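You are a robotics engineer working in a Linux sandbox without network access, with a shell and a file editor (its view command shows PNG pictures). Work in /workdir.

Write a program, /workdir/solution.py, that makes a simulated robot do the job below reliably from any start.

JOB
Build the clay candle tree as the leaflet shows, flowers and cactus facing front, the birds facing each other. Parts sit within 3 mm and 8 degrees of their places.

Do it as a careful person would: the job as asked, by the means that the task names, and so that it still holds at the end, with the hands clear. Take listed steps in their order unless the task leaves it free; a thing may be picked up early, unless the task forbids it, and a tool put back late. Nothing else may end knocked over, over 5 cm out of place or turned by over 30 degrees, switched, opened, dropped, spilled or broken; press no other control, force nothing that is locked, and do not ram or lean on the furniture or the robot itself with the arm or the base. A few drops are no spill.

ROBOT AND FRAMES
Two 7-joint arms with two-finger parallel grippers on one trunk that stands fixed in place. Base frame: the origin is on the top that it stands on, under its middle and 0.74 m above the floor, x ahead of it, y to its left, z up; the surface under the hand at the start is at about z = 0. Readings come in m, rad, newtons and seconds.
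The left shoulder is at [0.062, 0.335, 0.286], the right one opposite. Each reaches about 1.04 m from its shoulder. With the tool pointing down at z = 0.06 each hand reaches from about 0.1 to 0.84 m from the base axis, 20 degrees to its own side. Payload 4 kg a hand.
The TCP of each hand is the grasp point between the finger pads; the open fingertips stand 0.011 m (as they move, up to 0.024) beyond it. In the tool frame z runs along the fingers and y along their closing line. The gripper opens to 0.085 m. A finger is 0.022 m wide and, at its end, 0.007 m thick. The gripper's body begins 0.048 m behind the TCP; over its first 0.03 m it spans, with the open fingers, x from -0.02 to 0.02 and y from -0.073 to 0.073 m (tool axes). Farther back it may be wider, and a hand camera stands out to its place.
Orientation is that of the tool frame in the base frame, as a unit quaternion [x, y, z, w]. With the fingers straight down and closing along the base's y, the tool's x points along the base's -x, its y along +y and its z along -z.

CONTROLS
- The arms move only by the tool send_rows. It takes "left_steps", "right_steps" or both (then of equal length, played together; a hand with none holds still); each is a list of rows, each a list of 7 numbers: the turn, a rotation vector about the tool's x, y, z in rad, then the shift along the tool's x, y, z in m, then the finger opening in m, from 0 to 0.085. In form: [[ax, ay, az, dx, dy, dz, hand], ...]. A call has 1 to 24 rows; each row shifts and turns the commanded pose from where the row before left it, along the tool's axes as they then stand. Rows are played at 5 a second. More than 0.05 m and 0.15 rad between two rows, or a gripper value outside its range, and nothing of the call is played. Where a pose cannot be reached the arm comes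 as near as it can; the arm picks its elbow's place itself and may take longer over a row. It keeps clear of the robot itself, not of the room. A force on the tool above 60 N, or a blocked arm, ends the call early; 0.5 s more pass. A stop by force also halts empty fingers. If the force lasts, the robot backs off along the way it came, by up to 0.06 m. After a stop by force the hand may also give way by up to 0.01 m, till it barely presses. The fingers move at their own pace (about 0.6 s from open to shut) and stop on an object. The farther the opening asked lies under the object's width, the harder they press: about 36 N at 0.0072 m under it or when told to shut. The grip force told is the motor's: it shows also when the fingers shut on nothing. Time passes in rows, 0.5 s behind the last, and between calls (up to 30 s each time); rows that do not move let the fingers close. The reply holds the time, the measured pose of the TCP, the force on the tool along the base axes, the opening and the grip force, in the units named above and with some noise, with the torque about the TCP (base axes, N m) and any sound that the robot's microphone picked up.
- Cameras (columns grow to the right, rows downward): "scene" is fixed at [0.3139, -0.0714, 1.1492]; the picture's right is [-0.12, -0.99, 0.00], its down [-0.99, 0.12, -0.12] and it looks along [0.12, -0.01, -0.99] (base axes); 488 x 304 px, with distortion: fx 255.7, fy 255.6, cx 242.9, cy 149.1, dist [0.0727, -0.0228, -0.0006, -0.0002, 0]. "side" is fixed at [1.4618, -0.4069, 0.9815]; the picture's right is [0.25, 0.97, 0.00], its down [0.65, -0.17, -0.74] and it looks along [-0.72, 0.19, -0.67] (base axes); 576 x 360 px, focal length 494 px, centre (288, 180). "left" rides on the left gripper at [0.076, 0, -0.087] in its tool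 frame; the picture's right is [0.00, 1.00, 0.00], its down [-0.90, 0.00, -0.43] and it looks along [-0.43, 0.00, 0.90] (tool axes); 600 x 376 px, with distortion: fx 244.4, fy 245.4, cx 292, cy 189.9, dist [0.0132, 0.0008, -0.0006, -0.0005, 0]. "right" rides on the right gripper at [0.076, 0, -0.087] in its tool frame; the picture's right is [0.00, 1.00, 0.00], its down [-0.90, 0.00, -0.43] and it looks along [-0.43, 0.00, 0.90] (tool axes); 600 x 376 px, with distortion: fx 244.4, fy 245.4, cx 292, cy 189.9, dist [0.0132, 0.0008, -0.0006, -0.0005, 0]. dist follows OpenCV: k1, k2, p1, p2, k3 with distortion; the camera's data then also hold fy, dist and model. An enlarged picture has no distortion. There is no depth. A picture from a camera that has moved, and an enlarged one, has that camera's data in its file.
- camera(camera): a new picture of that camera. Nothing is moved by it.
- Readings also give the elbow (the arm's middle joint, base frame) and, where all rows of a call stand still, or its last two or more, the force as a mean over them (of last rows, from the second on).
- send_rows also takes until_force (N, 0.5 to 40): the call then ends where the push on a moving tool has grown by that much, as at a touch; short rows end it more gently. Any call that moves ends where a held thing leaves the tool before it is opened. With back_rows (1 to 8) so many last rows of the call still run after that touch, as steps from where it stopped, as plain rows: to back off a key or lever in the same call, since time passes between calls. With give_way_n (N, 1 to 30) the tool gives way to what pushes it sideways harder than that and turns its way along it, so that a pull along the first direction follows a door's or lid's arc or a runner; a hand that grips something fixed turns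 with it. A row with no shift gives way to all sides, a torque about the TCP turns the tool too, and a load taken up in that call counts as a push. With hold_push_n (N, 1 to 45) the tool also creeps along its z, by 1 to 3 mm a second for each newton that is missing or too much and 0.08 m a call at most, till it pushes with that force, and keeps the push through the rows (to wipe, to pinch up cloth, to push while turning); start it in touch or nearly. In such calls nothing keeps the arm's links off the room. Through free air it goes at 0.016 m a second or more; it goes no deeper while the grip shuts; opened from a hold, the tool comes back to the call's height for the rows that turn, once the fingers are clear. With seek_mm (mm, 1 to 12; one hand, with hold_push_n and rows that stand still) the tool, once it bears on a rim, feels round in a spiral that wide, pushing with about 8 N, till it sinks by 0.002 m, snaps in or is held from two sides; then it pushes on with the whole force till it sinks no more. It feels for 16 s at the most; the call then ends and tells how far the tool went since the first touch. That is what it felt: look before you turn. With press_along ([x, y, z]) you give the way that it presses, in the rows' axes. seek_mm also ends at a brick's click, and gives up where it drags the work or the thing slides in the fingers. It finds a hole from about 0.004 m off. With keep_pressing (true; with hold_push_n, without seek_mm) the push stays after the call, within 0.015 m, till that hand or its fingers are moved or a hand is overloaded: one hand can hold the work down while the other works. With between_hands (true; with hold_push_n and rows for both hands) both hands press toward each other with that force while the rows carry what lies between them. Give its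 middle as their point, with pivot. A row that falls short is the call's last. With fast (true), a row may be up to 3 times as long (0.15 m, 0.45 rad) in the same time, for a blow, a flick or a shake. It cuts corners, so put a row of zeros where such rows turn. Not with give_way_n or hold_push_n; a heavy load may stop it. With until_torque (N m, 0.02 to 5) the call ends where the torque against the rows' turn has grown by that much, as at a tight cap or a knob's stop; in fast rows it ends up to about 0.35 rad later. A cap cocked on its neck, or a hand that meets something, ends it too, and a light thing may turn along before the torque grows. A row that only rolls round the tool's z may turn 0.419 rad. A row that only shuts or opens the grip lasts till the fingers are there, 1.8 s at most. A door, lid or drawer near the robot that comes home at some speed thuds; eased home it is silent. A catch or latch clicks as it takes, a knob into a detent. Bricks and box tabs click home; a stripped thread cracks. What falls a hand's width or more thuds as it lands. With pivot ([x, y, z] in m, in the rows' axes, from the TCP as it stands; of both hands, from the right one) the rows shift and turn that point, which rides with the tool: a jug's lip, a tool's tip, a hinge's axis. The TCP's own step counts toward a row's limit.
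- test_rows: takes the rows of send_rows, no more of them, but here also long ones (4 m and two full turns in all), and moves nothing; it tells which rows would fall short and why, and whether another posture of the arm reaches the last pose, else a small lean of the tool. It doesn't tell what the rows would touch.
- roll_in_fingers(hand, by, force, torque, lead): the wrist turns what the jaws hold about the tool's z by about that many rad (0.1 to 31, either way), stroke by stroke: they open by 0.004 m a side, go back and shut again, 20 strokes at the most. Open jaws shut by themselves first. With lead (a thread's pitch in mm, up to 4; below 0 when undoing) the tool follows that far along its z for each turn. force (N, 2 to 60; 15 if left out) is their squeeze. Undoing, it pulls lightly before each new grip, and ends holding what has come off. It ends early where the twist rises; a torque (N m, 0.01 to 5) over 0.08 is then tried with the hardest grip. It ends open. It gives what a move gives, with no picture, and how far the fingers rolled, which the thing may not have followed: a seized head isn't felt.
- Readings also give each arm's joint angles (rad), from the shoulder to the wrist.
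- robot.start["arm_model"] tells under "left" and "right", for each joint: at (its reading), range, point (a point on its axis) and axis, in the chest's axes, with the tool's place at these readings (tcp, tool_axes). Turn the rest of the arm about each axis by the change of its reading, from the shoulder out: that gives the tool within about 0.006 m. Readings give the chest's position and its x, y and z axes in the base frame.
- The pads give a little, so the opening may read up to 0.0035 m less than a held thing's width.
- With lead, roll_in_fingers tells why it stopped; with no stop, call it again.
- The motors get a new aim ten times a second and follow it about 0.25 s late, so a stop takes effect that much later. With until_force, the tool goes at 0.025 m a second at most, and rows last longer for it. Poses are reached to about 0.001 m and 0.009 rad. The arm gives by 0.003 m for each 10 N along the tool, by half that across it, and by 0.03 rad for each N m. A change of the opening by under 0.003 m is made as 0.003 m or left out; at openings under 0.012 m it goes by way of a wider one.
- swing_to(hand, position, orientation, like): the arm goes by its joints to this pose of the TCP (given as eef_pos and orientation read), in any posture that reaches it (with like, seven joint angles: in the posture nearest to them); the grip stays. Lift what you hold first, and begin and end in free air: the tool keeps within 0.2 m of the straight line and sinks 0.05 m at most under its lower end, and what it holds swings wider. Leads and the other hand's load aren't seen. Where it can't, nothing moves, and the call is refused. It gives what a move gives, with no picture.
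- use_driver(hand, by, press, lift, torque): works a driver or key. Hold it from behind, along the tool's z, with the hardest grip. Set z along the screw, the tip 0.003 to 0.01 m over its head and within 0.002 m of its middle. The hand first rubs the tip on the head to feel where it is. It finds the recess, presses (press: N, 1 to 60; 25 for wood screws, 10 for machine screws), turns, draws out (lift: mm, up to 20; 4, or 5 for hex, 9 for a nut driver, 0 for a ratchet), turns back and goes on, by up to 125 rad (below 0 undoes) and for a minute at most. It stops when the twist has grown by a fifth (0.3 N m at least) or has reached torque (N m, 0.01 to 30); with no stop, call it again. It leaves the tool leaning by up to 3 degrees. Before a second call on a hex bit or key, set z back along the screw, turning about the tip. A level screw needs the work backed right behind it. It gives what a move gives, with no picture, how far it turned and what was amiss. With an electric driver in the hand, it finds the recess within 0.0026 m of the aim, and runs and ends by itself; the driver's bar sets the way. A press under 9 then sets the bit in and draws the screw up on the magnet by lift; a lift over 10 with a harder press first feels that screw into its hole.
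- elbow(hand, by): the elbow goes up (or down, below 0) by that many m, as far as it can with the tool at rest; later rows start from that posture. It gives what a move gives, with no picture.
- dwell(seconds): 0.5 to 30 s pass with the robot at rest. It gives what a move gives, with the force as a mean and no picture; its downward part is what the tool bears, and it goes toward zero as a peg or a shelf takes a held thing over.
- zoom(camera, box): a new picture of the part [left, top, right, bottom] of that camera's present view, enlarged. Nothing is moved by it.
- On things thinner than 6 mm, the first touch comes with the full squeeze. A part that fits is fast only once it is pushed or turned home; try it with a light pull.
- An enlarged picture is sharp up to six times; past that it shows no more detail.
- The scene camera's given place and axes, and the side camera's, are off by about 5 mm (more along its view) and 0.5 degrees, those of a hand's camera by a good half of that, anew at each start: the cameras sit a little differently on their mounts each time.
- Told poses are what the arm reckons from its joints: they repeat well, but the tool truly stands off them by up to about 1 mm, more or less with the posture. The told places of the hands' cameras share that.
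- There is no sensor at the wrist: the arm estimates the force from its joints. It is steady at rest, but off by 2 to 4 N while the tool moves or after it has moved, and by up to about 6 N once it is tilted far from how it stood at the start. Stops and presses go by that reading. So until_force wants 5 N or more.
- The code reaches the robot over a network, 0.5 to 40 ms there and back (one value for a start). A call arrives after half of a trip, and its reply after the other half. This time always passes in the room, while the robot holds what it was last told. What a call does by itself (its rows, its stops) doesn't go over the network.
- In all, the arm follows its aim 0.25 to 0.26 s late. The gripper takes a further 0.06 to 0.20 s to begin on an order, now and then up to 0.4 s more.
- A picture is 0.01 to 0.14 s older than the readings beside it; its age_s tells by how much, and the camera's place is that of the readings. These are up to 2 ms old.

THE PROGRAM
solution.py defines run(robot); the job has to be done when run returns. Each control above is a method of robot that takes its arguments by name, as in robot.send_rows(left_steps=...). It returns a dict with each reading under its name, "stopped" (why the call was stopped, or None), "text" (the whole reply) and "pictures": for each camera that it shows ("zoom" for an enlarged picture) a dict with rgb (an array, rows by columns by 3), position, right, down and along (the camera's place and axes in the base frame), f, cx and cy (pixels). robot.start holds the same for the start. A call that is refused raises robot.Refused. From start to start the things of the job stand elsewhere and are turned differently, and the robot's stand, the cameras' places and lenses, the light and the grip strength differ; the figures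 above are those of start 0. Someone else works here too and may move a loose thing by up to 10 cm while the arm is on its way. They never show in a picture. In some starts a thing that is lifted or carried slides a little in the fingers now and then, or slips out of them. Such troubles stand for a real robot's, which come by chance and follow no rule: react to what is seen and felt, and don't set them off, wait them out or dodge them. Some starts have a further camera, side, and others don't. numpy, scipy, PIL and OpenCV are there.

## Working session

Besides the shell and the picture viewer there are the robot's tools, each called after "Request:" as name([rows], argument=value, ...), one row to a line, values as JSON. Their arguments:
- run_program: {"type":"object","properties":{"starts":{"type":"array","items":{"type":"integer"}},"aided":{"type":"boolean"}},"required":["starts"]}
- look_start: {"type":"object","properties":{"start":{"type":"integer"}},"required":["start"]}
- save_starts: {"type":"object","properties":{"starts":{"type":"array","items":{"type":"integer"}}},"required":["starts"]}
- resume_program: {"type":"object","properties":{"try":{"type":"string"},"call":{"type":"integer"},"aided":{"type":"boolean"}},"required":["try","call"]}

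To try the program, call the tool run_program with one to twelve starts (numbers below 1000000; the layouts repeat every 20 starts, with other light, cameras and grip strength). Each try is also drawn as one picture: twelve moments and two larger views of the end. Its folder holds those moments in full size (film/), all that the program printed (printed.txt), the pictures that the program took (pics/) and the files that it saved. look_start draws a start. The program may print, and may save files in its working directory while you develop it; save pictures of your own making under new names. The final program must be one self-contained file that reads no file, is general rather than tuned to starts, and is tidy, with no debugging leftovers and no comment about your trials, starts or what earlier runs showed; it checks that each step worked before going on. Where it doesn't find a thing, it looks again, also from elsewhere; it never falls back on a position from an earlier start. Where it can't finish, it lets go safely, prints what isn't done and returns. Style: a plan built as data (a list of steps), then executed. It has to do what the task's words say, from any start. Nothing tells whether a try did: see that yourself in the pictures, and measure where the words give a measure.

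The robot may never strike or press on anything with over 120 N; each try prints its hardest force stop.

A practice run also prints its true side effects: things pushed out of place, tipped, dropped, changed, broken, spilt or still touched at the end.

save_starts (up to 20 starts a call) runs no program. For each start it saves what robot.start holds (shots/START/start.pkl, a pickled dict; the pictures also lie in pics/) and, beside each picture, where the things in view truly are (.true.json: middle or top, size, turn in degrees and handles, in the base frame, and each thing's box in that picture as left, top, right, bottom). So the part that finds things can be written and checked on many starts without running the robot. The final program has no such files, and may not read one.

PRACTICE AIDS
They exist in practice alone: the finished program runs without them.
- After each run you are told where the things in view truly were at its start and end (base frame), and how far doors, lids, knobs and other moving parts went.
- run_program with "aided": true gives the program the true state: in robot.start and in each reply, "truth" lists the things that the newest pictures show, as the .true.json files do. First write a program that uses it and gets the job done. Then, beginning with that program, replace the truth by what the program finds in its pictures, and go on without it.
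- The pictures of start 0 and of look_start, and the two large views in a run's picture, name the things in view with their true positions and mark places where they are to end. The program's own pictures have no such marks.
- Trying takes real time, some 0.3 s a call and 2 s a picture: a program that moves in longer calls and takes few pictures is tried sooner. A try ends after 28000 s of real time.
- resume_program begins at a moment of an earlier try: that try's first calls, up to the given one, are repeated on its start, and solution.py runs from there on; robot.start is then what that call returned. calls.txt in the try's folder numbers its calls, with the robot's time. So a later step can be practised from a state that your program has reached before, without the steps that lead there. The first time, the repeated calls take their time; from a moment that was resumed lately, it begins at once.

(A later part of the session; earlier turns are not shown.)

```bash
cd /workdir; cat src/85_survey.py
```

```text
# ---------------------------------------------------------------- finding and measuring things

GOOD_FIT, LEAST_LIKENESS = 0.45, 0.25
MOST_TURN, MOST_SWAY = 5 * DEG, 1.8 * MM
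MOUNT_PLAY = freedom(np.eye(4), (3, 3, 4), (0.4, 0.4, 0.4))


def standing_play(shift, turn, lean=0.1):
    return freedom(np.eye(4), (shift, shift, 0.3), (lean, lean, turn))


def level_with(tool):
    """The tool's turn as it would be without its lean."""
    return pointing_down(np.arctan2(tool[1, 1], tool[0, 1]), 0)


class Surveyor:
    """Keeps the knowledge of the world true with the hands' cameras."""

    def __init__(self, body):
        self.body, self.world, self.arms = body, body.world, body.arms

    def inspect(self, camera):
        """Takes a wide look, and closer ones at all that is coloured and not yet well known."""
        view = self.body.wide(camera)
        if self.world.unexplored > LOOSE_HEIGHT:
            self.world.find_furniture(view)
        self.world.notice(view)
        spots = self.world.unexplained(view)
        for _ in range(3):
            if not len(spots) or self.world.complete():
                break
            pixels = view.project(spots)
            together = (np.abs(pixels[:, None] - pixels) < view.size / 8).all(2)
            chosen = together[together.sum(1).argmax()]
            self.world.notice(self.body.enlarged(camera, spots[chosen], 3))
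            spots = spots[~chosen]
        return view

    def explore(self, point, distance, arms, *aim):
        """Inspects a place from a new side; the result is the wide view, if an arm got there."""
        arm = self.body.look_at(point, distance, arms, *aim)
        return arm and self.inspect(arm.side)

    def search(self, kind, near=(), count=1):
        """Looks round, from ever new places, till so many loose parts of this kind are known."""
        sweep = [apply(self.world.table, (x, y, 0)) for y in (-0.15, 0.1) for x in (0, 0.35, -0.35)]
        places, followed = [(point, 0.42) for point in [*near, *sweep]], [UP]
        while len(self.world.loose(kind)) < count:
            if not places or len(followed) > 10:
                self.world.upset = True
                raise Setback(f"no {kind.name} is to be seen")
            view = self.explore(*places.pop(0), self.arms)
            for spot in self.world.unexplained(view, [kind.colour])[:2] if view else []:
                if np.linalg.norm(followed - spot, axis=1).min() > 0.08:
                    followed.append(spot)
                    places.insert(0, (spot, 0.28))

    def look_for_missed(self):
        """Looks over the parts that are in doubt on the tree, and for those that have gone astray."""
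        self.review()
        while self.world.missed:
            part = self.world.missed.pop()
            place = part.middle() * (1, 1, 0)
            self.search(part.kind, [place, place], self.world.unbuilt(part.kind))

    def calibrate(self, arm):
        """Learns how an arm's camera sits from its finger pads and from several views of the foot."""
        self.search(FOOT)
        foot = max(self.world.loose(FOOT), key=lambda part: part.worth)
        foot_views, pad_views, openings = [], [], []
        for distance, tilt, aside in ((0.36, 10, -0.55), (0.36, 10, 0.55), (0.3, 35, 0)):
            if self.explore(foot.middle() - UP * 0.03, distance, [arm], tilt, aside):
                foot_views.append(self.body.enlarged(arm.side, foot.points()))
                pad_views.append(self.body.enlarged(arm.side, corners_of(arm.hand()[:2])))
                openings.append(arm.opening / MM)
                pad_views[-1].frame, pad_views[-1].robot = arm.mount, hand_solids(openings[-1])[2:]
        if len(foot_views) < 2:
            raise Setback("the foot cannot be looked at")
        first = refine(pad_views, pads(np.mean(openings), BLACK), np.eye(4), FIXED, (), (6, 3, 1.5, 1), MOUNT_PLAY)
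        if first.agreement < GOOD_FIT:
            first = Fit(None, 0, np.eye(4), MOUNT_PLAY)
        views, frame = [view.moved(first.mount) for view in foot_views], foot.pose
        for reaches in ((14, 7, 3), (7, 3, 1.5, 1)):
            fit = refine(views, FOOT.solids, flattened(frame), standing_play(12, 3),
                         self.world.around(foot), reaches, first.mount_free)
            frame = keyed_turn([view.moved(fit.mount) for view in views], FOOT, fit.pose)
        if fit.agreement < GOOD_FIT:
            foot.worth = 0
            raise Setback("the foot could not be measured")
        foot.pose, foot.worth = fit.pose, 1
        arm.mount, arm.calibrated = arm.mount @ first.mount @ fit.mount, True

    def get_ready(self):
        """Learns the furniture, the cameras' mounts and the foot."""
        if self.world.unexplored > LOOSE_HEIGHT:
            for camera in ("scene", "left", "right"):
                self.world.find_furniture(self.body.wide(camera, self.body.robot.start["pictures"][camera]))
            self.explore(apply(self.world.table, (0, 0.1, 0)), 0.5, self.arms)
            self.world.find_furniture(self.body.wide("scene"))
            self.world.unexplored = LOOSE_HEIGHT
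        for arm in sorted(self.arms, key=lambda arm: gap_between(arm.tool, self.world.table)[0]):
            if not arm.calibrated:
                self.calibrate(arm)
        foot = max(self.world.loose(FOOT), key=lambda part: part.worth)
        foot.base = self.world.built["foot"] = foot

    def measure(self, part, views, play, reaches=(4, 2, 1), borne=()):
        """Fits a part, with those `borne` by it, to the views, and tells whether that went well."""
        solids = part.kind.solids + [s for other in borne for s in turned(other.solids(), inverse(part.pose))]
        fit = refine(views, solids, part.pose, play, self.world.around(part, *borne), reaches)
        if fit.agreement > GOOD_FIT:
            self.world.move(part, fit.pose)
        return fit.agreement > GOOD_FIT

    def measure_foot(self, views, *play):
        """Measures the foot with what is on its pins or, if that does not show, the tree as a whole."""
        foot = self.world.built["foot"]
        self.world.move(foot, flattened(foot.pose))
        whole = [part for part in self.world.built.values() if part is not foot]
        on_pins = [part for part in whole if part.base is foot and part.step.place[2] == DISC_TOP]
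        return any(self.measure(foot, views, *play, borne=borne) for borne in (on_pins, whole))

    def measure_seated(self, part, views, play, reaches=(4, 2, 1)):
        """Measures a built part, which may be off its seat by `play` (mm, lean and turn in degrees)."""
        shift, lean, turn = play
        self.world.reseat(part)
        free = freedom(part.pose, [shift] * 3, (lean, lean, turn * part.kind.has_front))
        return self.measure(part, views, free, reaches)

    def measure_tree(self, views, base):
        """Measures the foot and then, one by one, the parts from there up to `base`."""
        if base.kind is not FOOT:
            self.measure_tree(views, base.base)
            self.measure_seated(base, views, (0.3, 0.3, 1.5))
        elif not self.measure_foot(views, standing_play(2, 0.5)):
            self.world.tree_astray = True
            raise Setback("the tree is not where it was")

    def find_tree(self):
        foot = self.world.built["foot"]
        arm = self.body.look_at(foot.middle() - UP * 0.05, 0.45, [arm for arm in self.arms if not arm.load])
        if arm:
            self.world.follow_tree(self.body.wide(arm.side))
            view = self.body.enlarged(arm.side, foot.points(), 2)
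            self.world.tree_astray = not self.measure_foot([view], standing_play(12, 4), (14, 7, 3, 1.5))
        if self.world.tree_astray:
            raise Setback("the tree is not to be found")

    def relocate(self, arm, part):
        """Measures a part from close by, before it is taken."""
        kind = part.kind
        self.world.notice(self.body.wide(arm.side))
        if part in self.world.parts and part.kind is kind:
            view = self.body.enlarged(arm.side, part.points(), 4)
            spin = freedom(part.pose, (0, 0, 0), (0, 0, 10 * kind.has_front))
            play = standing_play(4, 0) if part.upright() else standing_play(4, 12, 3)
            if self.measure(part, [view], np.r_[play, spin], (6, 3, 1.5)):
                if len(kind.keys) and part.upright():
                    part.pose = keyed_turn([view], kind, part.pose)
                    self.measure(part, [view], standing_play(1, 3), (1, 0.7))
                part.worth = FULL_WORTH
                return
        if part.kind is kind:
            self.world.miss(part)
        raise Setback(f"the {kind.name} is not where it was")

    def note_load(self, arm, part):
        """Measures how a part sits between the fingers that have just closed on it, if it does."""
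        view = self.body.enlarged(arm.side, part.points())
        play = (freedom(level_with(arm.tool), (0.3, 1.5, 0.3), (0, 0, 8 * bool(part.kind.symmetry)))
                if part.upright() else freedom(np.eye(4), (2, 2, 1), (4, 4, 8)))
        fits = self.measure(part, [view], play, (3, 1.5, 0.8))
        arm.in_hand, arm.as_taken = inverse(arm.tool) @ part.pose, (view, arm.tool, part.pose)
        return fits

    def check_load(self, arm):
        """Follows how the held part has slid in the fingers, and tells whether it could."""
        part, (before, tool, frame) = arm.load, arm.as_taken
        centre = apply(frame, UP * apply(inverse(frame), tool[:3, 3])[2])
        free = np.r_[freedom(level_with(tool), (1.2, 0.4, 4), (0.7, 4, 0)),
                     freedom(frame, (0, 0, 0), (0, 0, 7 * bool(part.kind.symmetry)))]
        now = self.body.enlarged(arm.side, part.points())
        twist, alike = slide_between(before, now, turned(part.kind.solids, frame), centre, free)
        if alike > LEAST_LIKENESS:
            arm.in_hand = inverse(tool) @ nudged(pose(centre), twist) @ shifted(frame, -centre)
            part.pose = arm.tool @ arm.in_hand
        return alike > LEAST_LIKENESS

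    def past_load(self, arm, points):
        """An enlarged picture in which the held part counts as a piece of the robot."""
        view = self.body.enlarged(arm.side, points)
        view.robot += arm.carried()
        return view

    def bough_yields(self, arm):
        """Whether the load presses the long bough down, which has some play on the rod."""
        bough, place = self.world.built["long bough"], arm.load.pose[:3, 3]
        borne = self.world.borne_by(bough)
        view = self.past_load(arm, bough.points()[np.linalg.norm(bough.points() - place, axis=1) < 0.09])
        solids = turned([s for part in [bough] + borne for s in part.solids()], inverse(bough.pose))
        fit = refine([view], solids, bough.pose, freedom(bough.pose, [0.3] * 3, (0.5, 3, 0.7)),
                     self.world.around(bough, *borne), (8, 4, 2, 1))
        return fit.agreement < GOOD_FIT or place[2] - apply(fit.pose @ inverse(bough.pose), place)[2] > 3.5 * MM

    def judge(self, part, view):
        """Lifts the doubt on a built part as far as a view shows it on its seat."""
        if self.measure_seated(part, [view], (0.6, 1.5, 5), (4, 2, 1.2)):
            sway = gap_between(part.pose, self.world.straightening(part) @ part.pose)[0]
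            askew = part.kind not in BOUGHS and abs(self.world.off_turn(part)) > MOST_TURN
            part.state = min(part.state, CROOKED if askew or sway > MOST_SWAY else RIGHT)

    def review(self):
        """Looks at the built parts in doubt from several sides, till each is seen to sit right.

        Those that are never seen on their seats count as missed.
        """
        built = list(self.world.built.values())
        parts = [part for part in built if part.state == DOUBTFUL]
        for tilt in (35, 25, 15, 5):
            parts = [part for part in parts if part.state != RIGHT]
            if not parts:
                return
            middle = np.concatenate([part.points() for part in parts]).mean(0)
            arm = self.body.look_at(middle, 0.3, self.arms, tilt)
            if arm:
                view = self.body.enlarged(arm.side, np.concatenate([part.points() for part in built]))
                self.measure_tree([view], self.world.built["foot"])
                for bough in [part for part in built if part.kind in BOUGHS and part not in parts]:
                    self.measure_seated(bough, [view], (0.3, 0.3, 1.5))
                for part in parts:
                    close = len(parts) < 5 and part.kind not in BOUGHS
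                    self.judge(part, self.body.enlarged(arm.side, part.points(), 4) if close else view)
        for part in parts:
            if part.state == DOUBTFUL and part in self.world.parts:
                self.world.upset = True
                self.world.miss(part)
```

```bash
cd /workdir; cat src/90_builder.py; cat dev/hooks.py dev/drop.py
```

```text
# ---------------------------------------------------------------- building

HOVER, DROP, SIDESTEP = 4 * MM, 0.3 * MM, 0.06
TRIES, ADJUSTMENTS, MOVES_ASIDE = 7, 2, 3

# Where a part is tried in turn if it does not go on: ahead and across (mm), and turned (degrees).
PIN_PROBES = [(0, 0, 0), (1.8, 0, 0), (-1.8, 0, 0), (1, 1.6, 0), (-1, -1.6, 0), (-1, 1.6, 0), (1, -1.6, 0)]
ROD_PROBES = [(0, 0, 0), (0, 0, 5), (0, 0, -5), (1.5, 0, 10), (-1.5, 0, -10)]


class Builder:
    """Works through the plan."""

    def __init__(self, robot):
        self.body = Body(robot)
        self.eyes = Surveyor(self.body)
        self.world, self.arms = self.body.world, self.body.arms

    # ------------------------------------------------------------ taking

    def site_of(self, part, frame):
        """The site of a part that is to be taken: in its first grip and from above, if that leaves room."""
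        choices = ([holds_of(part.kind, grip) for grip in range(len(part.kind.grips))]
                   if lean_of(frame) < 0.3 else [side_holds(part.kind, frame)])
        for holds, sidestep in itertools.product(choices, (0, SIDESTEP)):
            site = Site(self.world, part, frame, holds, self.arms, sidestep=sidestep)
            if best_ways(site):
                break
        return site

    def hemmed_in(self, part, frame):
        """Whether the growing tree will leave little room to take a part from this pose."""
        if lean_of(frame) > 0.3 or gap_between(frame, self.world.built["foot"].pose)[0] > 0.26:
            return False
        turn = max(number for number, step in enumerate(PLAN) if step.kind is part.kind)
        site = Site(self.world.grown(PLAN[:turn]), part, frame, holds_of(part.kind), self.arms)
        ways = best_ways(site)
        return not ways or site.room(ways[0]) < FINGER_ROOM + 2 * MM

    def approach(self, part, *goal):
        """Brings an open hand over a part, in a hold that also suits the site of its `goal`."""
        arm = None
        for _ in range(5):
            ways = best_ways(self.site_of(part, part.pose), *goal)
            if not ways:
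                raise Setback(f"there is no way to take the {part.kind.name}")
            way, opening = ways[0], (ways[0].hold.width + OPENING_PLAY) * MM
            if way.arm is arm and effort(arm.joints, way.posture) < 0.4:
                self.body.grip(arm, opening)
                self.body.settle(arm, way.top)
                return way
            arm = way.arm
            self.body.grip(arm, min(opening, arm.asked))
            self.body.travel(arm, *[way.posture for way in ways])
            self.body.grip(arm, opening)
            self.eyes.relocate(arm, part)
        raise Setback(f"the {part.kind.name} does not keep still")

    def pinch(self, part, *goal):
        """Closes a hand on a part and returns its arm."""
        way = self.approach(part, *goal)
        arm = way.arm
        arm.width, arm.clear_height = way.hold.width, arm.aim[2, 3]
        stopped = self.body.straight(arm, way.porch, until_force=8)
        if not stopped and gap_between(way.porch, way.tool)[0] > MM:
            arm.porch, stopped = way.porch, self.body.straight(arm, way.tool, until_force=8)
        if not stopped and gap_between(arm.tool, way.tool)[0] < 4 * MM:
            self.body.grip(arm, 0)
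            if abs(arm.opening - arm.width * MM) < 4 * MM and self.eyes.note_load(arm, part):
                return arm
        arm.shunned.append(way.posture)
        self.let_go(arm, arm.width)
        raise Setback(f"the fingers did not get hold of the {part.kind.name}")

    def pick(self, part, *goal):
        arm = self.pinch(part, *goal)
        arm.load = part
        self.body.rise(arm)
        return arm

    def let_go(self, arm, width):
        arm.load = None
        self.body.grip(arm, (width + OPENING_PLAY) * MM)
        self.body.rise(arm)

    # ------------------------------------------------------------ setting down

    def bring(self, arm, frame, turns, width, depth=0.0):
        """Takes the load to high over a pose, in one of these turns, however it slides on the way.

        The result tells whether it is still known how the load sits in the fingers.
        """
        for _ in range(3):
            planned = arm.in_hand
            ways = best_ways(Site(self.world, arm.load, frame, holds_now(arm, turns, [width]), [arm], depth))
            if not ways:
                raise Setback(f"there is no way to set the {arm.load.kind.name} down")
            self.body.travel(arm, ways[0].posture)
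            known = self.eyes.check_load(arm)
            if np.less(gap_between(planned, arm.in_hand), (2.5 * MM, 4 * DEG)).all():
                break
        arm.clear_height = arm.aim[2, 3]
        return known

    def put_down(self, arm, *goal):
        """Sets the load on a free part of the table, so that it can be taken from there to `goal`."""
        part, holds = arm.load, holds_now(arm, [0], range(arm.width, 73, 7))
        for frame in stands_for(self.world, arm)[:40]:
            ways = best_ways(Site(self.world, part, frame, holds, [arm]))
            if ways and not arm.mistrust(ways[0].posture) and not self.hemmed_in(part, frame):
                if best_ways(self.site_of(part, frame), *(goal if lean_of(frame) < 0.3 else ())):
                    break
        else:
            raise Setback(f"there is no place for the {part.kind.name}")
        width = ways[0].hold.width
        self.bring(arm, frame, [0], width)
        self.world.notice(self.body.wide(arm.side))
        others = Obstacles(self.world, [other.points() for other in self.world.parts if other is not part])
        if others.room(apply(frame, part.kind.points), 0.01).min() < 0.01:
            raise Setback("the place is taken")
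        tool = frame @ inverse(arm.in_hand)
        self.body.settle(arm, raised(tool, arm.clear_height - tool[2, 3]))
        self.body.straight(arm, tool, 4 * MM, until_force=7)
        self.world.upset |= not part.upright()
        part.worth = 0
        self.let_go(arm, width)
        self.eyes.relocate(arm, part)

    def over_seat(self, arm, height, probe=(0, 0, 0)):
        """The pose of the tool that holds the load so high over its seat."""
        part, (*aside, turn) = arm.load, probe
        frame = part.kind.nearest_alike(self.world.seat(part.step), part.pose) @ pose(UP * height, UP * turn * DEG)
        return shifted(frame @ inverse(arm.in_hand), level_with(arm.tool)[:3, :2] @ aside * MM)

    def lower(self, arm, probe):
        """Lowers the load onto its seat, and tells whether it got there.

        Far out on the long bough it may press only lightly, or the tree would tip.
        """
        part, depth = arm.load, arm.load.step.depth * MM
        seat = self.world.seat(part.step)
        far_out = np.linalg.norm((seat - self.world.built["foot"].pose)[:2, 3]) > 0.12
        height = depth
        for _ in range(5):
            entering = depth - height < 0.02 < depth - 0.01
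            goal = self.over_seat(arm, depth - 0.024 if entering else DROP, probe)
            stride = 1.5 * MM if depth - height < 0.02 else 4 * MM
            stopped = self.body.straight(arm, goal, stride, until_force=5 if far_out else 8)
            before, height = height, apply(inverse(seat), part.pose[:3, 3])[2]
            if height < 4 * MM:
                return not (far_out and self.eyes.bough_yields(arm))
            if stopped and (height > depth - 6 * MM or before - height < 2.5 * MM):
                break
        return False

    def seat_load(self, arm):
        """Measures the tree and the load against each other, and sets the load on its seat."""
        part, step = arm.load, arm.load.step
        base, depth = self.world.built[step.base], step.depth * MM
        overview = self.eyes.past_load(arm, np.r_[base.points(), self.world.built["foot"].points()])
        self.eyes.measure_tree([overview], base)
        self.world.notice(overview)
        for probe in ROD_PROBES if depth > 0.02 else PIN_PROBES:
            self.body.settle(arm, self.over_seat(arm, depth + HOVER))
            if not self.eyes.check_load(arm):
                break
            near = base.points()[np.linalg.norm(base.points() - part.pose[:3, 3], axis=1) < 0.04]
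            self.eyes.measure_tree([overview, self.eyes.past_load(arm, np.r_[part.points(), near])], base)
            self.body.settle(arm, self.over_seat(arm, depth + HOVER / 2, probe))
            if self.lower(arm, probe):
                self.eyes.check_load(arm)
                return
            self.body.straight(arm, self.over_seat(arm, depth + HOVER, probe))
        raise Setback(f"the {part.kind.name} does not go on")

    def leave_straight(self, arm, part):
        """Leads a seated part, and with it the bough under it, to where it belongs, and lets go."""
        change = self.world.straightening(part)
        if gap_between(part.pose, change @ part.pose)[0] < 0.7 * MM:
            change = np.eye(4)
        frame = change @ part.pose @ yawed(-self.world.off_turn(part))
        if not np.less(gap_between(part.pose, frame), (0.7 * MM, 1.5 * DEG)).all():
            self.body.straight(arm, frame @ inverse(part.pose) @ arm.aim, 2 * MM, until_force=8)
            self.world.move(part.base, change @ part.base.pose)
            self.world.move(part, frame)
        self.let_go(arm, arm.width)
        part.state = DOUBTFUL
        self.eyes.judge(part, self.body.enlarged(arm.side, part.points(), 4))
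        part.state = RIGHT if part.state == RIGHT else DOUBTFUL

    def place(self, arm, step):
        part, symmetry = arm.load, step.kind.symmetry
        turns = range(0, 360, 360 // symmetry if symmetry else 15)
        part.step = step
        if not self.bring(arm, self.world.seat(step), turns, arm.width, step.depth * MM):
            raise Setback(f"the {part.kind.name} has shifted too far in the fingers")
        try:
            self.seat_load(arm)
        except Setback:
            if arm.load is None:  # it has slipped out right over its seat, and may well be on it
                self.world.parts.append(self.world.missed.pop())
                self.world.build_in(part, step)
            raise
        arm.load = None
        self.world.build_in(part, step)
        self.leave_straight(arm, part)

    # ------------------------------------------------------------ the work

    def add(self, step):
        """Builds a step's part in; or first stands one up anew, if none can go straight there."""
        self.eyes.search(step.kind)
        seat = self.world.seat(step)
        parts = sorted(self.world.loose(step.kind), key=lambda part: gap_between(part.pose, seat)[0])
        options = []
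        for part in parts:
            site = self.site_of(part, part.pose)
            goal = Site(self.world, part, seat, holds_of(step.kind), self.arms, step.depth * MM)
            if part.upright() and best_ways(site, goal):
                return self.place(self.pick(part, goal), step)
            options.append((part, site, goal))
        for part, site, goal in options:
            if best_ways(site) and best_ways(goal):
                return self.put_down(self.pick(part), goal)
        return self.make_room(part, part.pose if best_ways(goal) else seat, part)

    def make_room(self, part, frame, kept=None):
        """Moves away the loose part, other than `kept`, that stands nearest to a pose of this one."""
        own = cKDTree(apply(frame, part.kind.points))
        gaps = {other: own.query(other.points())[0].min() for other in self.world.loose() if other is not kept}
        for other in sorted(gaps, key=gaps.get):
            if gaps[other] < 0.06 and best_ways(self.site_of(other, other.pose)):
                return self.put_down(self.pick(other))
        self.eyes.explore(part.middle(), 0.28, self.arms)
        raise Setback(f"there is no room to move the {part.kind.name}")

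    def in_the_way(self):
        """The parts to be moved before the long bough goes on, as they could hardly be taken later."""
        later = {step.kind for step in PLAN if step.base != "foot" or step.place[2] > TRUNK_TOP}
        return [part for part in self.world.loose() if "long bough" not in self.world.built
                and part.kind in later and part.worth > GOOD_WORTH and self.hemmed_in(part, part.pose)]

    def adjust(self, step):
        part = self.world.built[step.name]
        self.leave_straight(self.pinch(part), part)
        self.world.doubt_all()

    def clear_up(self):
        """Deals with all that an earlier setback has left behind."""
        for arm in self.arms:
            self.body.rise(arm)
        if self.world.tree_astray:
            self.eyes.find_tree()
        for arm in self.arms:
            if arm.load:
                self.put_down(arm)
        self.eyes.look_for_missed()

    def attempt(self, action, *arguments):
        """Carries out an action and tells whether it went without a setback."""
        try:
            action(*arguments)
        except (Setback, self.body.robot.Refused) as setback:
            print(f"setback: {setback}")
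            return False
        return True

    def work(self):
        """Takes the first step that is not done, again and again, and at last looks over the whole tree."""
        tries, adjusted, reviewed = Counter(), Counter(), False
        if not any(self.attempt(self.eyes.get_ready) for _ in range(TRIES)):
            return
        while any(self.attempt(self.clear_up) for _ in range(TRIES)):
            built = self.world.built
            step = next((step for step in PLAN if step.name not in built
                         or built[step.name].state == CROOKED and adjusted[step.name] < ADJUSTMENTS), None)
            if step is None and reviewed or step and tries[step.name] == TRIES:
                return
            part = next((part for part in self.in_the_way() if tries[part] < MOVES_ASIDE), None)
            if step is None:
                self.world.doubt_all()
                reviewed = True
            elif part:
                tries[part] += 1
                self.attempt(self.make_room, part, part.pose)
            elif step.name in built:
                adjusted[step.name] += 1
                self.attempt(self.adjust, step)
            else:
                tries[step.name] += 1
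                if self.attempt(self.add, step):
                    self.body.forgive()

    def withdraw(self):
        for arm in self.arms:
            self.body.rise(arm)
            if arm.load:
                self.put_down(arm)
            if self.world.built:
                self.body.park(arm, 0.05, np.array([part.middle() for part in self.world.built.values()]))


def run(robot):
    builder = Builder(robot)
    builder.work()
    builder.attempt(builder.withdraw)
    built = builder.world.built
    undone = [step.name for step in PLAN if step.name not in built or built[step.name].state != RIGHT]
    print("not done: " + ", ".join(undone) if undone else "the candle tree is built")


# ================= development instrumentation (not part of the final program)
import time as _time, pickle as _pickle, traceback as _tb
_FITS = []
_ST = {"n": 0, "t": 0.0, "pics": 0, "truth": None}
_T0 = _time.process_time()


def _f(x, d=1):
    return np.array2string(np.round(np.asarray(x, float), d), separator=",", suppress_small=True, max_line_width=300).replace(" ", "")


def _log(*a):
    line = f"{_ST['n']:4d} {_ST['t']:6.1f} " + " ".join(str(x) for x in a)
    with open("log.txt", "a") as f:
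        f.write(line + "\n")


def _d(a, b):
    c = inverse(a) @ b
    return _f(c[:3, 3] / MM) + _f(turn_vector(c) / DEG)


def _events(old, new):
    if len(old) != len(new) or [t["name"] for t in old] != [t["name"] for t in new]:
        return
    loads = [a.load.middle() for a in _ST.get("arms", []) if a.load]
    for a, b in zip(old, new):
        d = np.linalg.norm(np.subtract(a["centre"], b["centre"]))
        if (d > 0.004 or abs(a["tilt"] - b["tilt"]) > 5) and not any(np.linalg.norm(m - a["centre"]) < 0.012 for m in loads):
            _log("EVENT", a["name"], _f(np.multiply(a["centre"], 1000), 0), "->", _f(np.multiply(b["centre"], 1000), 0), "yaw", a["yaw"], b["yaw"], "tilt", b["tilt"])


def _true(part):
    pts = part.kind.points
    mid = apply(part.pose, (pts.min(0) + pts.max(0)) / 2 * (part.kind is BIRD, 0, 0) + UP * _HEIGHT.get(part.kind, part.kind.height) / 2)
    t = min(_ST["truth"] or [{"centre": (9, 9, 9)}], key=lambda t: np.linalg.norm(t["centre"] - mid))
    if np.linalg.norm(t["centre"] - mid) > 0.015:
        return "-"
    sym = part.kind.symmetry
    return _f((t["centre"] - mid) / MM) + (" yaw %.1f" % wrap(t["yaw"] - yaw_of(part.pose) / DEG, 360 / sym) if sym else "") + f" tilt {t['tilt']}"


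_HEIGHT = {}


class _Proxy:
    def __init__(self, robot):
        self._r, self.start, self.Refused, self.replies = robot, robot.start, robot.Refused, []

    def __getattr__(self, name):
        def call(**kw):
            try:
                r = getattr(self._r, name)(**kw)
            except self.Refused as e:
                _log("REFUSED", name, str(e)[:200])
                self.replies.append((name, kw, str(e)))
                raise
            _ST["n"] += 1
            _ST["t"] = r.get("t", _ST["t"])
            if r.get("truth"):
                _events(_ST["truth"] or [], r["truth"])
                _ST["truth"] = r["truth"]
            self.replies.append((name, kw, {k: v for k, v in r.items() if k != "pictures"}))
            if r.get("stopped"):
                _log("STOPPED", name, r["stopped"])
            return r
        return call


def _wrap(cls, name, after=None, before=None):
    old = getattr(cls, name)

    def new(self, *a, **k):
        keep = before(self, *a, **k) if before else None
        out = old(self, *a, **k)
        if after:
            after(self, keep, out, *a, **k)
        return out
    setattr(cls, name, new)


def _overlay(view, solids, others, name):
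    im = np.ascontiguousarray(view.rgb[..., ::-1].astype(np.uint8))
    e = outline(view, solids, others)
    if e:
        im[:] = (255 * (im / 255.0) ** 0.6).astype(np.uint8)
        px = view.project(e.points)
        sc = view.focal / np.median(view.local(e.points)[:, 2]) * MM
        off, plain = find_edges(view, e, px, max(2, int(sc)), int(2.5 + 0.4 * sc))
        for (x, y), o, p in zip(px.astype(int), off, plain):
            im[max(y, 0), max(x, 0)] = (0, 255, 255) if p > 0.3 and abs(o) < np.hypot(1, 0.5 * sc) else (0, 0, 255) if p > 0.3 else (255, 0, 0)
    cv2.imwrite(name, im, [cv2.IMWRITE_JPEG_QUALITY, 92])


_refine = refine


def refine(views, solids, guess, free, others=(), reaches=(4, 2, 1), mount_free=np.zeros((0, 6)), **k):
    fit = _refine(views, solids, guess, free, others, reaches, mount_free, **k)
    name = next((kind.name for kind in KIT if kind.solids[0] is solids[0]), "?")
    _log("  fit", name, len(views), "agree %.2f" % fit.agreement, "moved", _d(guess, fit.pose),
         "at", _f(fit.pose[:3, 3] / MM), "yaw %.1f lean %.1f" % (yaw_of(fit.pose) / DEG, lean_of(fit.pose) / DEG),
         *(["mount", _d(np.eye(4), fit.mount)] if len(mount_free) else []))
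    _FITS.append((_ST["n"], name, [(v.frame, v.focal, v.centre, v.size, v.grey, [tuple(s) for s in v.robot], getattr(v, "call", None)) for v in views], [tuple(s) for s in solids], guess, free, [tuple(s) for s in others], reaches, fit.pose, fit.agreement))
    if views:
        _overlay(views[-1].moved(fit.mount), turned(solids, fit.pose), others, _ST.get("dir", "") + f"ov_{_ST['n']:04d}_{name.replace(' ', '_')}.jpg")
    return fit


_wrap(Body, "straight", lambda s, k, out, arm, tool, *a, **kw: _log("  straight", arm.side[0], "%.1f" % (k / MM), "err", _f((arm.tool - tool)[:3, 3] / MM), _f(turn_vector(arm.tool @ inverse(tool)) / DEG), "F", _f(arm.force), kw or ""),
      lambda s, arm, tool, *a, **kw: gap_between(arm.tool, tool)[0])
_wrap(Body, "view_of", lambda s, k, out, *a: setattr(out, "call", _ST["n"]))
_wrap(Body, "grip", lambda s, k, out, arm, o: _log("  grip", arm.side[0], o, "->", arm.opening, "drift", _d(k, arm.tool)), lambda s, arm, o: arm.tool)
_wrap(Body, "swing", lambda s, k, out, arm, goal: _log("  swing", arm.side[0], _f(goal, 2), "off %.2f" % np.abs(goal - arm.joints).max(), _f(arm.tool[:3, 3] / MM, 0)))
def _desc(p):
    return f"{p.kind.name.replace(' ', '_')}{_f(p.pose[:2, 3] / MM, 0).replace('.', '')}{p.worth:.2f}" + ("L" if lean_of(p.pose) > 0.3 else "")


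def _noticed(s, k, out, *a, **kw):
    old = {p: (kind, at, d) for p, kind, at, d in k}
    news = ["-" + d for p, (_, _, d) in old.items() if p not in s.parts]
    news += [("~" if p in old else "+") + _desc(p) for p in s.parts if p not in old or old[p][0] is not p.kind or np.linalg.norm(old[p][1] - p.pose[:3, 3]) > 0.012]
    if news:
        _log("  notice", *news)


_wrap(World, "notice", _noticed, lambda s, *a, **kw: [(p, p.kind, p.pose[:3, 3].copy(), _desc(p)) for p in s.parts])
_wrap(Surveyor, "get_ready", lambda s, k, out: _log("READY", len(s.world.parts), *sorted(map(_desc, s.world.parts))))
_wrap(World, "find_furniture", lambda s, k, out, *a: _log("  furniture", _f(s.table[:2, 3] / MM, 0), "%.0f" % (yaw_of(s.table) / DEG), _f(s.leaflet[:2, 3] / MM, 0), "%.0f" % (yaw_of(s.leaflet) / DEG)))
_wrap(Builder, "add", before=lambda s, step: _log("STEP", step.name, "cpu %.0f" % (_time.process_time() - _T0)))
_wrap(Builder, "make_room", before=lambda s, part, f, *k: _log("NOTE make_room", _desc(part), len(k)))
_wrap(Builder, "adjust", before=lambda s, step: _log("NOTE adjust", step.name))
_wrap(Builder, "put_down", before=lambda s, arm, *g: _log("NOTE put_down", arm.load.kind.name, len(g)))
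_wrap(Surveyor, "review", before=lambda s: (lambda d: d and _log("NOTE review", *(d if len(d) < 3 else [len(d)])))([p.step.name for p in s.world.built.values() if p.state == DOUBTFUL]))
_wrap(Surveyor, "judge", lambda s, k, out, part, view: _log("  judge", part.step.name, part.state, _d(part.kind.nearest_alike(s.world.seat(part.step), part.pose), part.pose), "sway %.1f" % (gap_between(part.pose, s.world.straightening(part) @ part.pose)[0] / MM), "true", _true(part)))
_wrap(Surveyor, "bough_yields", lambda s, k, out, arm: out and _log("NOTE bough yields"))
_wrap(World, "miss", before=lambda s, part: _log("NOTE miss", _desc(part)))
_wrap(Surveyor, "calibrate", lambda s, k, out, arm: _log("CALIBRATED", arm.side, _d(k, arm.mount), _f(arm.mount[:3, 3] / MM)), lambda s, arm: arm.mount)
_wrap(Surveyor, "check_load", lambda s, k, out, arm, *a: _log("  in hand", _f(arm.in_hand[:3, 3] / MM), "change", _d(k, arm.in_hand), "true", _true(arm.load), "foot", _true(s.world.built["foot"]), "alike %.2f" % _ST["alike"]), lambda s, arm, *a: arm.in_hand)
_wrap(Builder, "place", lambda s, k, out, arm, step, *a: _log("PLACED", step.name, "true", _true(s.world.built[step.name]), "base", _true(s.world.built[step.base])))
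_wrap(Builder, "lower", lambda s, k, out, arm, probe: _log("  lowered", out, probe, "height %.1f" % (apply(inverse(s.world.seat(arm.load.step)), arm.load.pose[:3, 3])[2] / MM)))
_slide_between = slide_between


def slide_between(*a):
    out = _slide_between(*a)
    _ST["alike"] = out[1]
    return out


_wrap(Body, "__init__", lambda s, *a: _ST.update(arms=s.arms))
_init = Setback.__init__


def _setback(self, *a):
    _log("SETBACK", *a)
    _init(self, *a)


Setback.__init__ = _setback
_run = run


def run(robot):
    proxy = _Proxy(robot)
    try:
        _run(proxy)
    except Exception:
        _log(_tb.format_exc())
        print(_tb.format_exc()[-1500:])
    else:
        print(" " * 3000)
    _log("END cpu %.0f" % (_time.process_time() - _T0))
    _pickle.dump(_FITS, open("fits.pkl", "wb"))
    _pickle.dump(proxy.replies, open("replies.pkl", "wb"))
    _pickle.dump({k: v for k, v in robot.start.items() if k != "pictures"}, open("start.pkl", "wb"))


def _dump_state(body):
    w = body.world
    parts = list(w.parts) + [p for p in w.missed if p not in w.parts]
    def num(p): return None if p is None else parts.index(p) if p in parts else None
    def view(v): return (v.frame, v.focal, v.centre, v.size, v.rgb.astype(np.uint8), v.grey, [tuple(s) for s in v.robot])
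    arms = []
    for a in body.arms:
        d = dict(a.__dict__); d["load"] = num(a.load)
        d["as_taken"] = a.as_taken and a.load and (view(a.as_taken[0]), *a.as_taken[1:])
        arms.append(d)
    return dict(parts=[(p.kind.name, p.pose, p.worth, num(p.base), p.step and p.step.name, p.state) for p in parts], n=len(w.parts),
                built={k: num(p) for k, p in w.built.items()}, missed=[num(p) for p in w.missed], arms=arms,
                world={k: getattr(w, k) for k in ("table", "leaflet", "upset", "tree_astray", "unexplored")},
                lenses={k: (v.frame, v.focal, v.centre, v.size, v.grey) for k, v in body.lenses.items()})


def _load_state(body, s):
    kinds, steps, w = {k.name: k for k in KIT}, {t.name: t for t in PLAN}, body.world
    parts = [Part(kinds[k], f, worth) for k, f, worth, *_ in s["parts"]]
    for p, (_, _, _, base, step, state) in zip(parts, s["parts"]):
        p.base, p.step, p.state = None if base is None else parts[base], steps.get(step), state
    w.parts, w.built, w.missed = parts[:s["n"]], {k: parts[n] for k, n in s["built"].items()}, [parts[n] for n in s["missed"]]
    w.__dict__.update(s["world"])
    for a, d in zip(body.arms, s["arms"]):
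        a.__dict__.update(d)
        a.shunned, a.looks = list(a.shunned), list(a.looks)
        a.load = None if d["load"] is None else parts[d["load"]]
        if d["as_taken"]:
            (fr, fo, c, sz, rgb, g, rob), *rest = d["as_taken"]
            a.as_taken = (View(fr, fo, c, sz, rgb.astype(np.float32), g, [Solid(*q) for q in rob]), *rest)
    for k, (fr, fo, c, sz, g) in s["lenses"].items():
        body.lenses[k] = View(fr, fo, c, sz, None, g)


_wrap(Body, "__init__", lambda s, *a: _ST.update(body=s))
_wrap(Setback, "__init__", lambda s, *a: _pickle.dump(_dump_state(_ST["body"]), open(f"state_{_ST['n']}.pkl", "wb")))
_wrap(Builder, "put_down", before=lambda s, *a: _pickle.dump(_dump_state(_ST["body"]), open(f"state_{_ST['n']}_put.pkl", "wb")))

_DROPS = {}
_b_init, _swing = Builder.__init__, Body.swing
def _init2(self, robot):
    _b_init(self, robot)
    rng = np.random.default_rng(int(abs(robot.start["pictures"]["scene"]["position"][0]) * 1e6))
    kinds = [k for k in KIT if k is not FOOT]
    for i in rng.choice(len(kinds), _NDROPS, replace=False):
        steps = [s for s in PLAN if s.kind is kinds[i]]
        _DROPS[steps[rng.integers(len(steps))].name] = max(rng.uniform(-0.3, 1), 0)
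    _log("NOTE drops", *[f"{k}:{v:.1f}" for k, v in _DROPS.items()])
def _swing2(self, arm, goal):
    if arm.load and _ST.get("drop") is not None:
        share = _ST.pop("drop")
        if share > 0.1:
            _swing(self, arm, arm.joints + share * (goal - arm.joints))
        _log("NOTE DROP", arm.load.kind.name, _f(arm.load.pose[:3, 3] / MM, 0))
        self.robot.send_rows(**{arm.side + "_steps": [[0] * 6 + [arm.width * MM + 0.006]] * 3})
        self.follow(arm, [arm.aim])
    _swing(self, arm, goal)
Builder.__init__, Body.swing = _init2, _swing2
_wrap(Builder, "add", before=lambda s, step: _ST.update(drop=_DROPS.pop(step.name, None)))
```

```bash
cd /workdir; ls runs | head -50; for f in $(ls -d runs/*/*/log.txt 2>/dev/null); do if grep -q "slipped out" $f && ! grep -q "NOTE drops" $f; then echo == $f; grep -B400 "slipped out" $f | grep -E "STEP|slipped" | grep -B1 slipped | cut -c1-100; fi; done; ls -d runs/*/*/log.txt | wc -l
```

```text
002_start9
003_start9
004_start9
005_start9
006_start9
007_start12
008_start9
009_start9
010_start9
011_start0
011_start1
011_start2
011_start9
012_start0
012_start1
012_start10
012_start11
012_start13
012_start2
012_start3
012_start4
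012_start5
012_start6
012_start7
012_start8
013_start0
013_start3
013_start5
014_start20
014_start21
014_start22
014_start25
014_start26
014_start28
014_start29
014_start30
014_start32
014_start33
014_start38
014_start39
015_start32
016_start43
016_start44
016_start45
016_start47
016_start51
016_start52
016_start54
016_start55
016_start56
0ls: cannot access 'runs/*/*/log.txt': No such file or directory
```

```bash
cd /workdir; cat dev/sim.py dev/st.py dev/sum.py dev/rt.py; sed -n 1,80p dev/lib.py
```

```text
"""sim.py [-d] seed...: the whole job on a kinematic stand-in (no pictures); -d drops parts"""
from t28 import *
class Kin:
    class Refused(Exception): pass
    def __init__(s,B): s.B=B;s.q={a.side:a.joints.copy() for a in B.arms};s.open={a.side:.085 for a in B.arms};s.t=0;s.swings=0;s.hook=None
    def reply(s):
        r={'stopped':None}
        for a in s.B.arms:
            T=a.chain(s.q[a.side][None])[0][0]
            r.update({a.side+'_eef_pos':T[:3,3],a.side+'_orientation':Rotation.from_matrix(T[:3,:3]).as_quat(),a.side+'_joint angles':s.q[a.side],a.side+'_grip_width':s.open[a.side],a.side+'_contact_force':[0,0,0]})
        return r
    def send_rows(s,left_steps=None,right_steps=None,**k):
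        a=s.B.arms[left_steps is None];T=a.aim
        for r in left_steps or right_steps:
            T=T@pose(r[3:6],r[:3]);q=a.solve([T],s.q[a.side],0)[0];s.t+=.2
            if np.isfinite(q[0]): s.q[a.side]=s.q[a.side]+wrap(q-s.q[a.side])
            s.open[a.side]=r[6] or a.width*MM
        s.t+=.5;return s.reply()
    def swing_to(s,hand,like,**k):
        s.t+=.5+3*np.abs(s.q[hand]-like).max();s.q[hand]=np.array(like);s.swings+=1
        if s.hook: s.hook(hand)
        return s.reply()
def settled(part):
    """where a part that is let go comes to rest"""
    f=part.pose;lean=lean_of(f)
    if lean<.5: return flattened(f)
    z=f[:3,2];h=np.arctan2(z[1],z[0]);rest=min(part.kind.falls,key=lambda r:abs(lean_of(r)-lean))
    return pose(part.middle()*(1,1,0))@yawed(h)@shifted(rest,-apply(rest,UP*part.kind.height/2)*(1,1,0))
def make(seed,log):
    B=synth(seed);w=B.world;w.unexplored=LOOSE_HEIGHT
    rng=np.random.default_rng(seed)
    for k,n in (KIT-Counter(p.kind for p in w.parts)).items():
        for _ in range(n):
            ob=Obstacles(w,[p.points() for p in w.parts])
            while True:
                f=w.table@pose((rng.uniform(-.45,.45),rng.uniform(-.25,.1),0));P=apply(f,k.points)
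                if ob.room(P,.03).min()>.025: w.parts.append(Part(k,f,1));break
    b=B.body=Body.__new__(Body);b.arms=B.arms;b.world=w;b.robot=Kin(B);b.wide=b.enlarged=lambda *a,**k:None
    e=B.eyes=Surveyor(b);w.notice=lambda v:None;w.unexplained=lambda *a:[]
    for a in B.arms: a.mount=a.mount
    def note(arm,part): arm.in_hand=inverse(arm.tool)@part.pose;return True
    def reloc(arm,part):
        if part.worth==0: part.pose=settled(part)
        part.worth=FULL_WORTH
    e.note_load=note;e.relocate=reloc;e.check_load=lambda a:True;e.past_load=e.measure_tree=e.get_ready=e.inspect=e.measure_seated=lambda *a:None
    e.bough_yields=lambda a:False;e.judge=lambda p,v:setattr(p,'state',RIGHT)
    for n in('put_down','make_room'):
        def f(*a,old=getattr(B,n),n=n): log(n[0]+':'+(a[0].load if n=='put_down' else a[0]).kind.name.replace(' ','_'));return old(*a)
        setattr(B,n,f)
    def attempt(action,*a):
        try: action(*a)
        except Setback as s: log('['+str(s).replace('there is ','')+']');return False
        return True
    B.attempt=attempt
    return B
def drop_place(w,part,near,rng):
    others=Obstacles(w,[p.points() for p in w.parts if p is not part])
    for t in range(500):
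        rest=part.kind.falls[rng.integers(len(part.kind.falls))]
        f=pose(np.r_[near[:2]+rng.normal(size=2)*(.03+t*.0005),0])@yawed(rng.uniform(-np.pi,np.pi))@rest
        P=apply(f,part.kind.points)
        if others.room(P,.01).min()>.001 and w.over_table(P).all(): return f
def go(seed,drop):
    out=[];B=make(seed,out.append);w=B.world;rng=np.random.default_rng(seed+drop*1000);t0=time.time()
    if drop:
        step=PLAN[rng.integers(len(PLAN))];R=B.body.robot
        def place(arm,st,old=B.place):
            if st is step and not B.__dict__.get('dropped'):
                B.dropped=True;part=arm.load;u=rng.uniform();near=part.pose[:3,3]*(1-u)+u*w.seat(st)[:3,3];arm.load=None
                part.pose=drop_place(w,part,near,rng);part.worth=FULL_WORTH
                out.append('DROP '+st.name+f1(part.pose[:2,3]/MM,0).replace('.','')+'L%.0f'%(lean_of(part.pose)/DEG)+' r%.0f'%(gap_between(flattened(part.pose),w.built['foot'].pose)[0]/MM));B.drop_part=part;raise Setback('slip')
            return old(arm,st)
        B.place=place
    B.work();B.attempt(B.withdraw)
    undone=[s.name for s in PLAN if s.name not in w.built]
    o2=[k+(f'x{n}' if (n:=len(list(g)))>1 else '') for k,g in itertools.groupby(out)]
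    print(seed,'FAIL '+undone[0] if undone else 'ok','t%.0f sw%d cpu%.0f'%(B.body.robot.t,B.body.robot.swings,time.time()-t0),*o2,flush=True)
    return B
if __name__=='__main__':
    d=[a for a in sys.argv[1:] if a.startswith('-d')];d=int(d[0][2:] or 1) if d else 0
    for s in sys.argv[1:]:
        if s[0]!='-': go(int(s),d)
from lib import *
exec(open('/workdir/dev/state.py').read())
def builder(run,n):
    B=Builder(Fake(run));_load_state(B.body,pickle.load(open(rundir(run)+f'/state_{n}.pkl','rb')));return B
if __name__=='__main__':
  for run,n in(('16.47',164),('16.45',496)):
    B=builder(run,n);w=B.world
    arm=next(a for a in B.arms if a.load);part=arm.load
    tool=inverse(arm.in_hand)
    print(run,part.kind.name,'tool in part',f1(tool[:3,3]/MM),'z',f1(tool[:3,2],2),'y',f1(tool[:3,1],2),'x',f1(tool[:3,0],2),'width',arm.width)
    t=time.time();S=stands_for(w,arm);print(len(S),time.time()-t)
    width=arm.width
    for frame in S[:12]:
        site=Site(w,part,frame,holds_now(arm,[0],range(width,73,7)),[arm])
        print(f1(frame[:3,3]/MM),'lean %.1f'%(lean_of(frame)/DEG),len(site.ways),[f1(site.room(x)/MM) for x in site.ways],'pad',f1(site.pad_level/MM),'low',f1(apply(site.tools[0],hand_points(width+OPENING_PLAY,3.5))[:,2].min()/MM))
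"""sum.py run [starts]: short account of what went wrong"""
import sys,glob,re
n=int(sys.argv[1])
for r in sorted(glob.glob(f'/workdir/runs/{n:03d}_start*'),key=lambda r:int(r.split('start')[-1].split('_')[0])):
    s=r.split('start')[-1]
    if sys.argv[2:] and s not in sys.argv[2:]: continue
    L=open(r+'/log.txt').read().split('\n');out=[];step='';stops=0;placed=0
    for l in L:
        w=l.split()
        if len(w)<3: continue
        if w[2]=='STEP': step=l.split('STEP ')[1].split(' cpu')[0]
        elif w[2]=='PLACED': placed+=1
        elif w[2]=='STOPPED':
            if 'as was asked' in l: t=f'touch({step})'
            else: t=f'{w[0]}:STOP '+l.split('): ')[-1][:28]
            out.append(t)
        elif w[2] in('SETBACK','EVENT','REFUSED','NOTE'): out.append(f"{w[0]}:"+('' if w[2]=='SETBACK' else w[2][0]+' ')+' '.join(w[3:]).replace('.,',',').replace('.]',']').replace('clay ','')[:90]+(f' ({step})' if w[2]=='SETBACK' else ''))
        elif 'Error' in l: out.append(l[:150])
    o2=[]
    for t in out:
        k=t.split(':',1)[-1]
        if o2 and o2[-1][1]==k: o2[-1][2]+=1
        else: o2.append([t,k,1])
    print(f'== {s}: placed {placed};',L[-2].split(None,0)[0].strip() if len(L)>1 else '','|',' | '.join(t+(f' x{c}' if c>1 else '') for t,k,c in o2))
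from st import *
for run,n in(('16.54',98),('16.51',389),('16.52',427),('16.55',91),('16.58',132),('16.59',225),('16.59',534)):
    B=builder(run,n);w=B.world
    arm=next(a for a in B.arms if a.shunned);o=B.body.other(arm);goal=arm.shunned[-1]
    for other in(True,False)[run=='16.58':]:
        ob=Obstacles.of(w,arm,other);out=[]
        for k in range(3):
            arm.shunned=[goal]*k;t=time.time();r=route(arm,goal,ob)
            out.append('%d/%.1f/z%.0f/%.1fs'%(len(r),sum(effort(a,b) for a,b in zip([arm.joints]+r,r)),arm.chain(np.array(r+[goal]))[0][:,2,3].max()/MM,time.time()-t))
        print(run,n,'%.1f'%effort(arm.joints,goal),other,*out,flush=True)
import glob,sys
sys.path.insert(0,'/workdir/dev')
from common import loadpic,load,truth
from montage import mont
for _f in sorted(glob.glob('/workdir/src/*.py')):
    exec(compile(open(_f).read(),_f,'exec'),globals())
NM={'clay tree foot':'foot','clay cactus':'cactus','clay pineapple':'pineapple','yellow clay flower':'yellow flower','pink clay flower':'pink flower','clay bird':'bird','candle cup':'cup','red candle':'candle'}
KN={k.name:k for k in KIT}
def edge_overlay(im,view,solids,col=(0,255,255),scale=1):
    v=View(view.frame,view.focal*scale,view.centre*scale,view.size*scale)
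    d,w=render(v,solids)
    e=(w!=np.roll(w,1,0))|(w!=np.roll(w,1,1))
    im[e]=col
    return im

import pickle,os,re,time
def rundir(n):
    a,*b=str(n).split('.')
    return glob.glob(f'/workdir/runs/{int(a):03d}_'+(f'start{b[0]}' if b else '*'))[0]
def start_of(n):
    r=rundir(n)
    st=pickle.load(open(r+'/start.pkl','rb')) if os.path.exists(r+'/start.pkl') else dict(load(int(r.split('start')[-1])))
    st['pictures']={os.path.basename(f)[4:-4]:loadpic(f) for f in glob.glob(r+'/pics/000_*.png')}
    return st
def calls_of(n):
    """yields (call number, name, kw, reply with pictures)"""
    r=rundir(n);files=[f for f in sorted(glob.glob(r+'/pics/*.png'),key=lambda f:int(os.path.basename(f).split('_')[0])) if not os.path.basename(f).startswith('000_')];i=0;c=0
    for name,kw,rep in pickle.load(open(r+'/replies.pkl','rb')):
        if isinstance(rep,str): yield c,name,kw,rep;continue
        c+=1
        if name in('camera','zoom'):
            f=files[i];i+=1;rep['file']=f
        yield c,name,kw,rep
class Fake:
    class Refused(Exception): pass
    def __init__(s,n): s.start=start_of(n)
def replay(n,upto=10**9):
    """yields (call, body, camera, is_zoom, picture loader)"""
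    b=Body(Fake(n))
    for cam in('scene','left','right'): b.world.find_furniture(b.wide(cam,b.robot.start['pictures'][cam]))
    for c,name,kw,rep in calls_of(n):
        if c>upto: break
        if isinstance(rep,str): continue
        if 'left_eef_pos' in rep:
            for a in b.arms: a.read(rep)
        if 'file' in rep and rep['file'] is not None: yield c,b,kw['camera'],name=='zoom',(lambda f=rep['file']:loadpic(f))
def hooks():
    os.makedirs('/tmp/ov',exist_ok=True)
    for f in glob.glob('/tmp/ov/*'): os.remove(f)
    exec(open('/workdir/dev/hooks.py').read().replace('with open("log.txt", "a") as f:\n        f.write(line + "\\n")','print(line)'),globals())
    _ST['dir']='/tmp/ov/'
def fits_of(n):
    """the fits of a run with their views rebuilt; and the tool poses per call"""
    files={};reps={}
    for c,name,kw,rep in calls_of(n):
        if isinstance(rep,str): continue
        reps[c]=(name,kw,rep)
        if 'file' in rep: files[c]=rep['file']
    def mk(v):
        frame,focal,centre,size,grey,robot,call=v
        rgb=View.of(loadpic(files[call])).rgb
        return View(frame,focal,centre,size,rgb,grey,[Solid(*s) for s in robot])
    out=[]
    for c,name,views,solids,guess,free,others,reaches,p,agree in pickle.load(open(rundir(n)+'/fits.pkl','rb')):
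        out.append(dict(c=c,name=name,views=(lambda views=views:[mk(v) for v in views]),solids=[Solid(*s) for s in solids],guess=guess,free=free,others=[Solid(*s) for s in others],reaches=reaches,pose=p,agree=agree))
    return out,reps
def tool_of(reps,c,side):
    while side+'_eef_pos' not in reps[c][2]: c-=1
    r=reps[c][2];return pose(r[side+'_eef_pos'],Rotation.from_quat(r[side+'_orientation']).as_matrix())
def f1(x,d=1): return np.array2string(np.round(np.asarray(x,float),d)+0,separator=',',suppress_small=True,max_line_width=300).replace(' ','')
```

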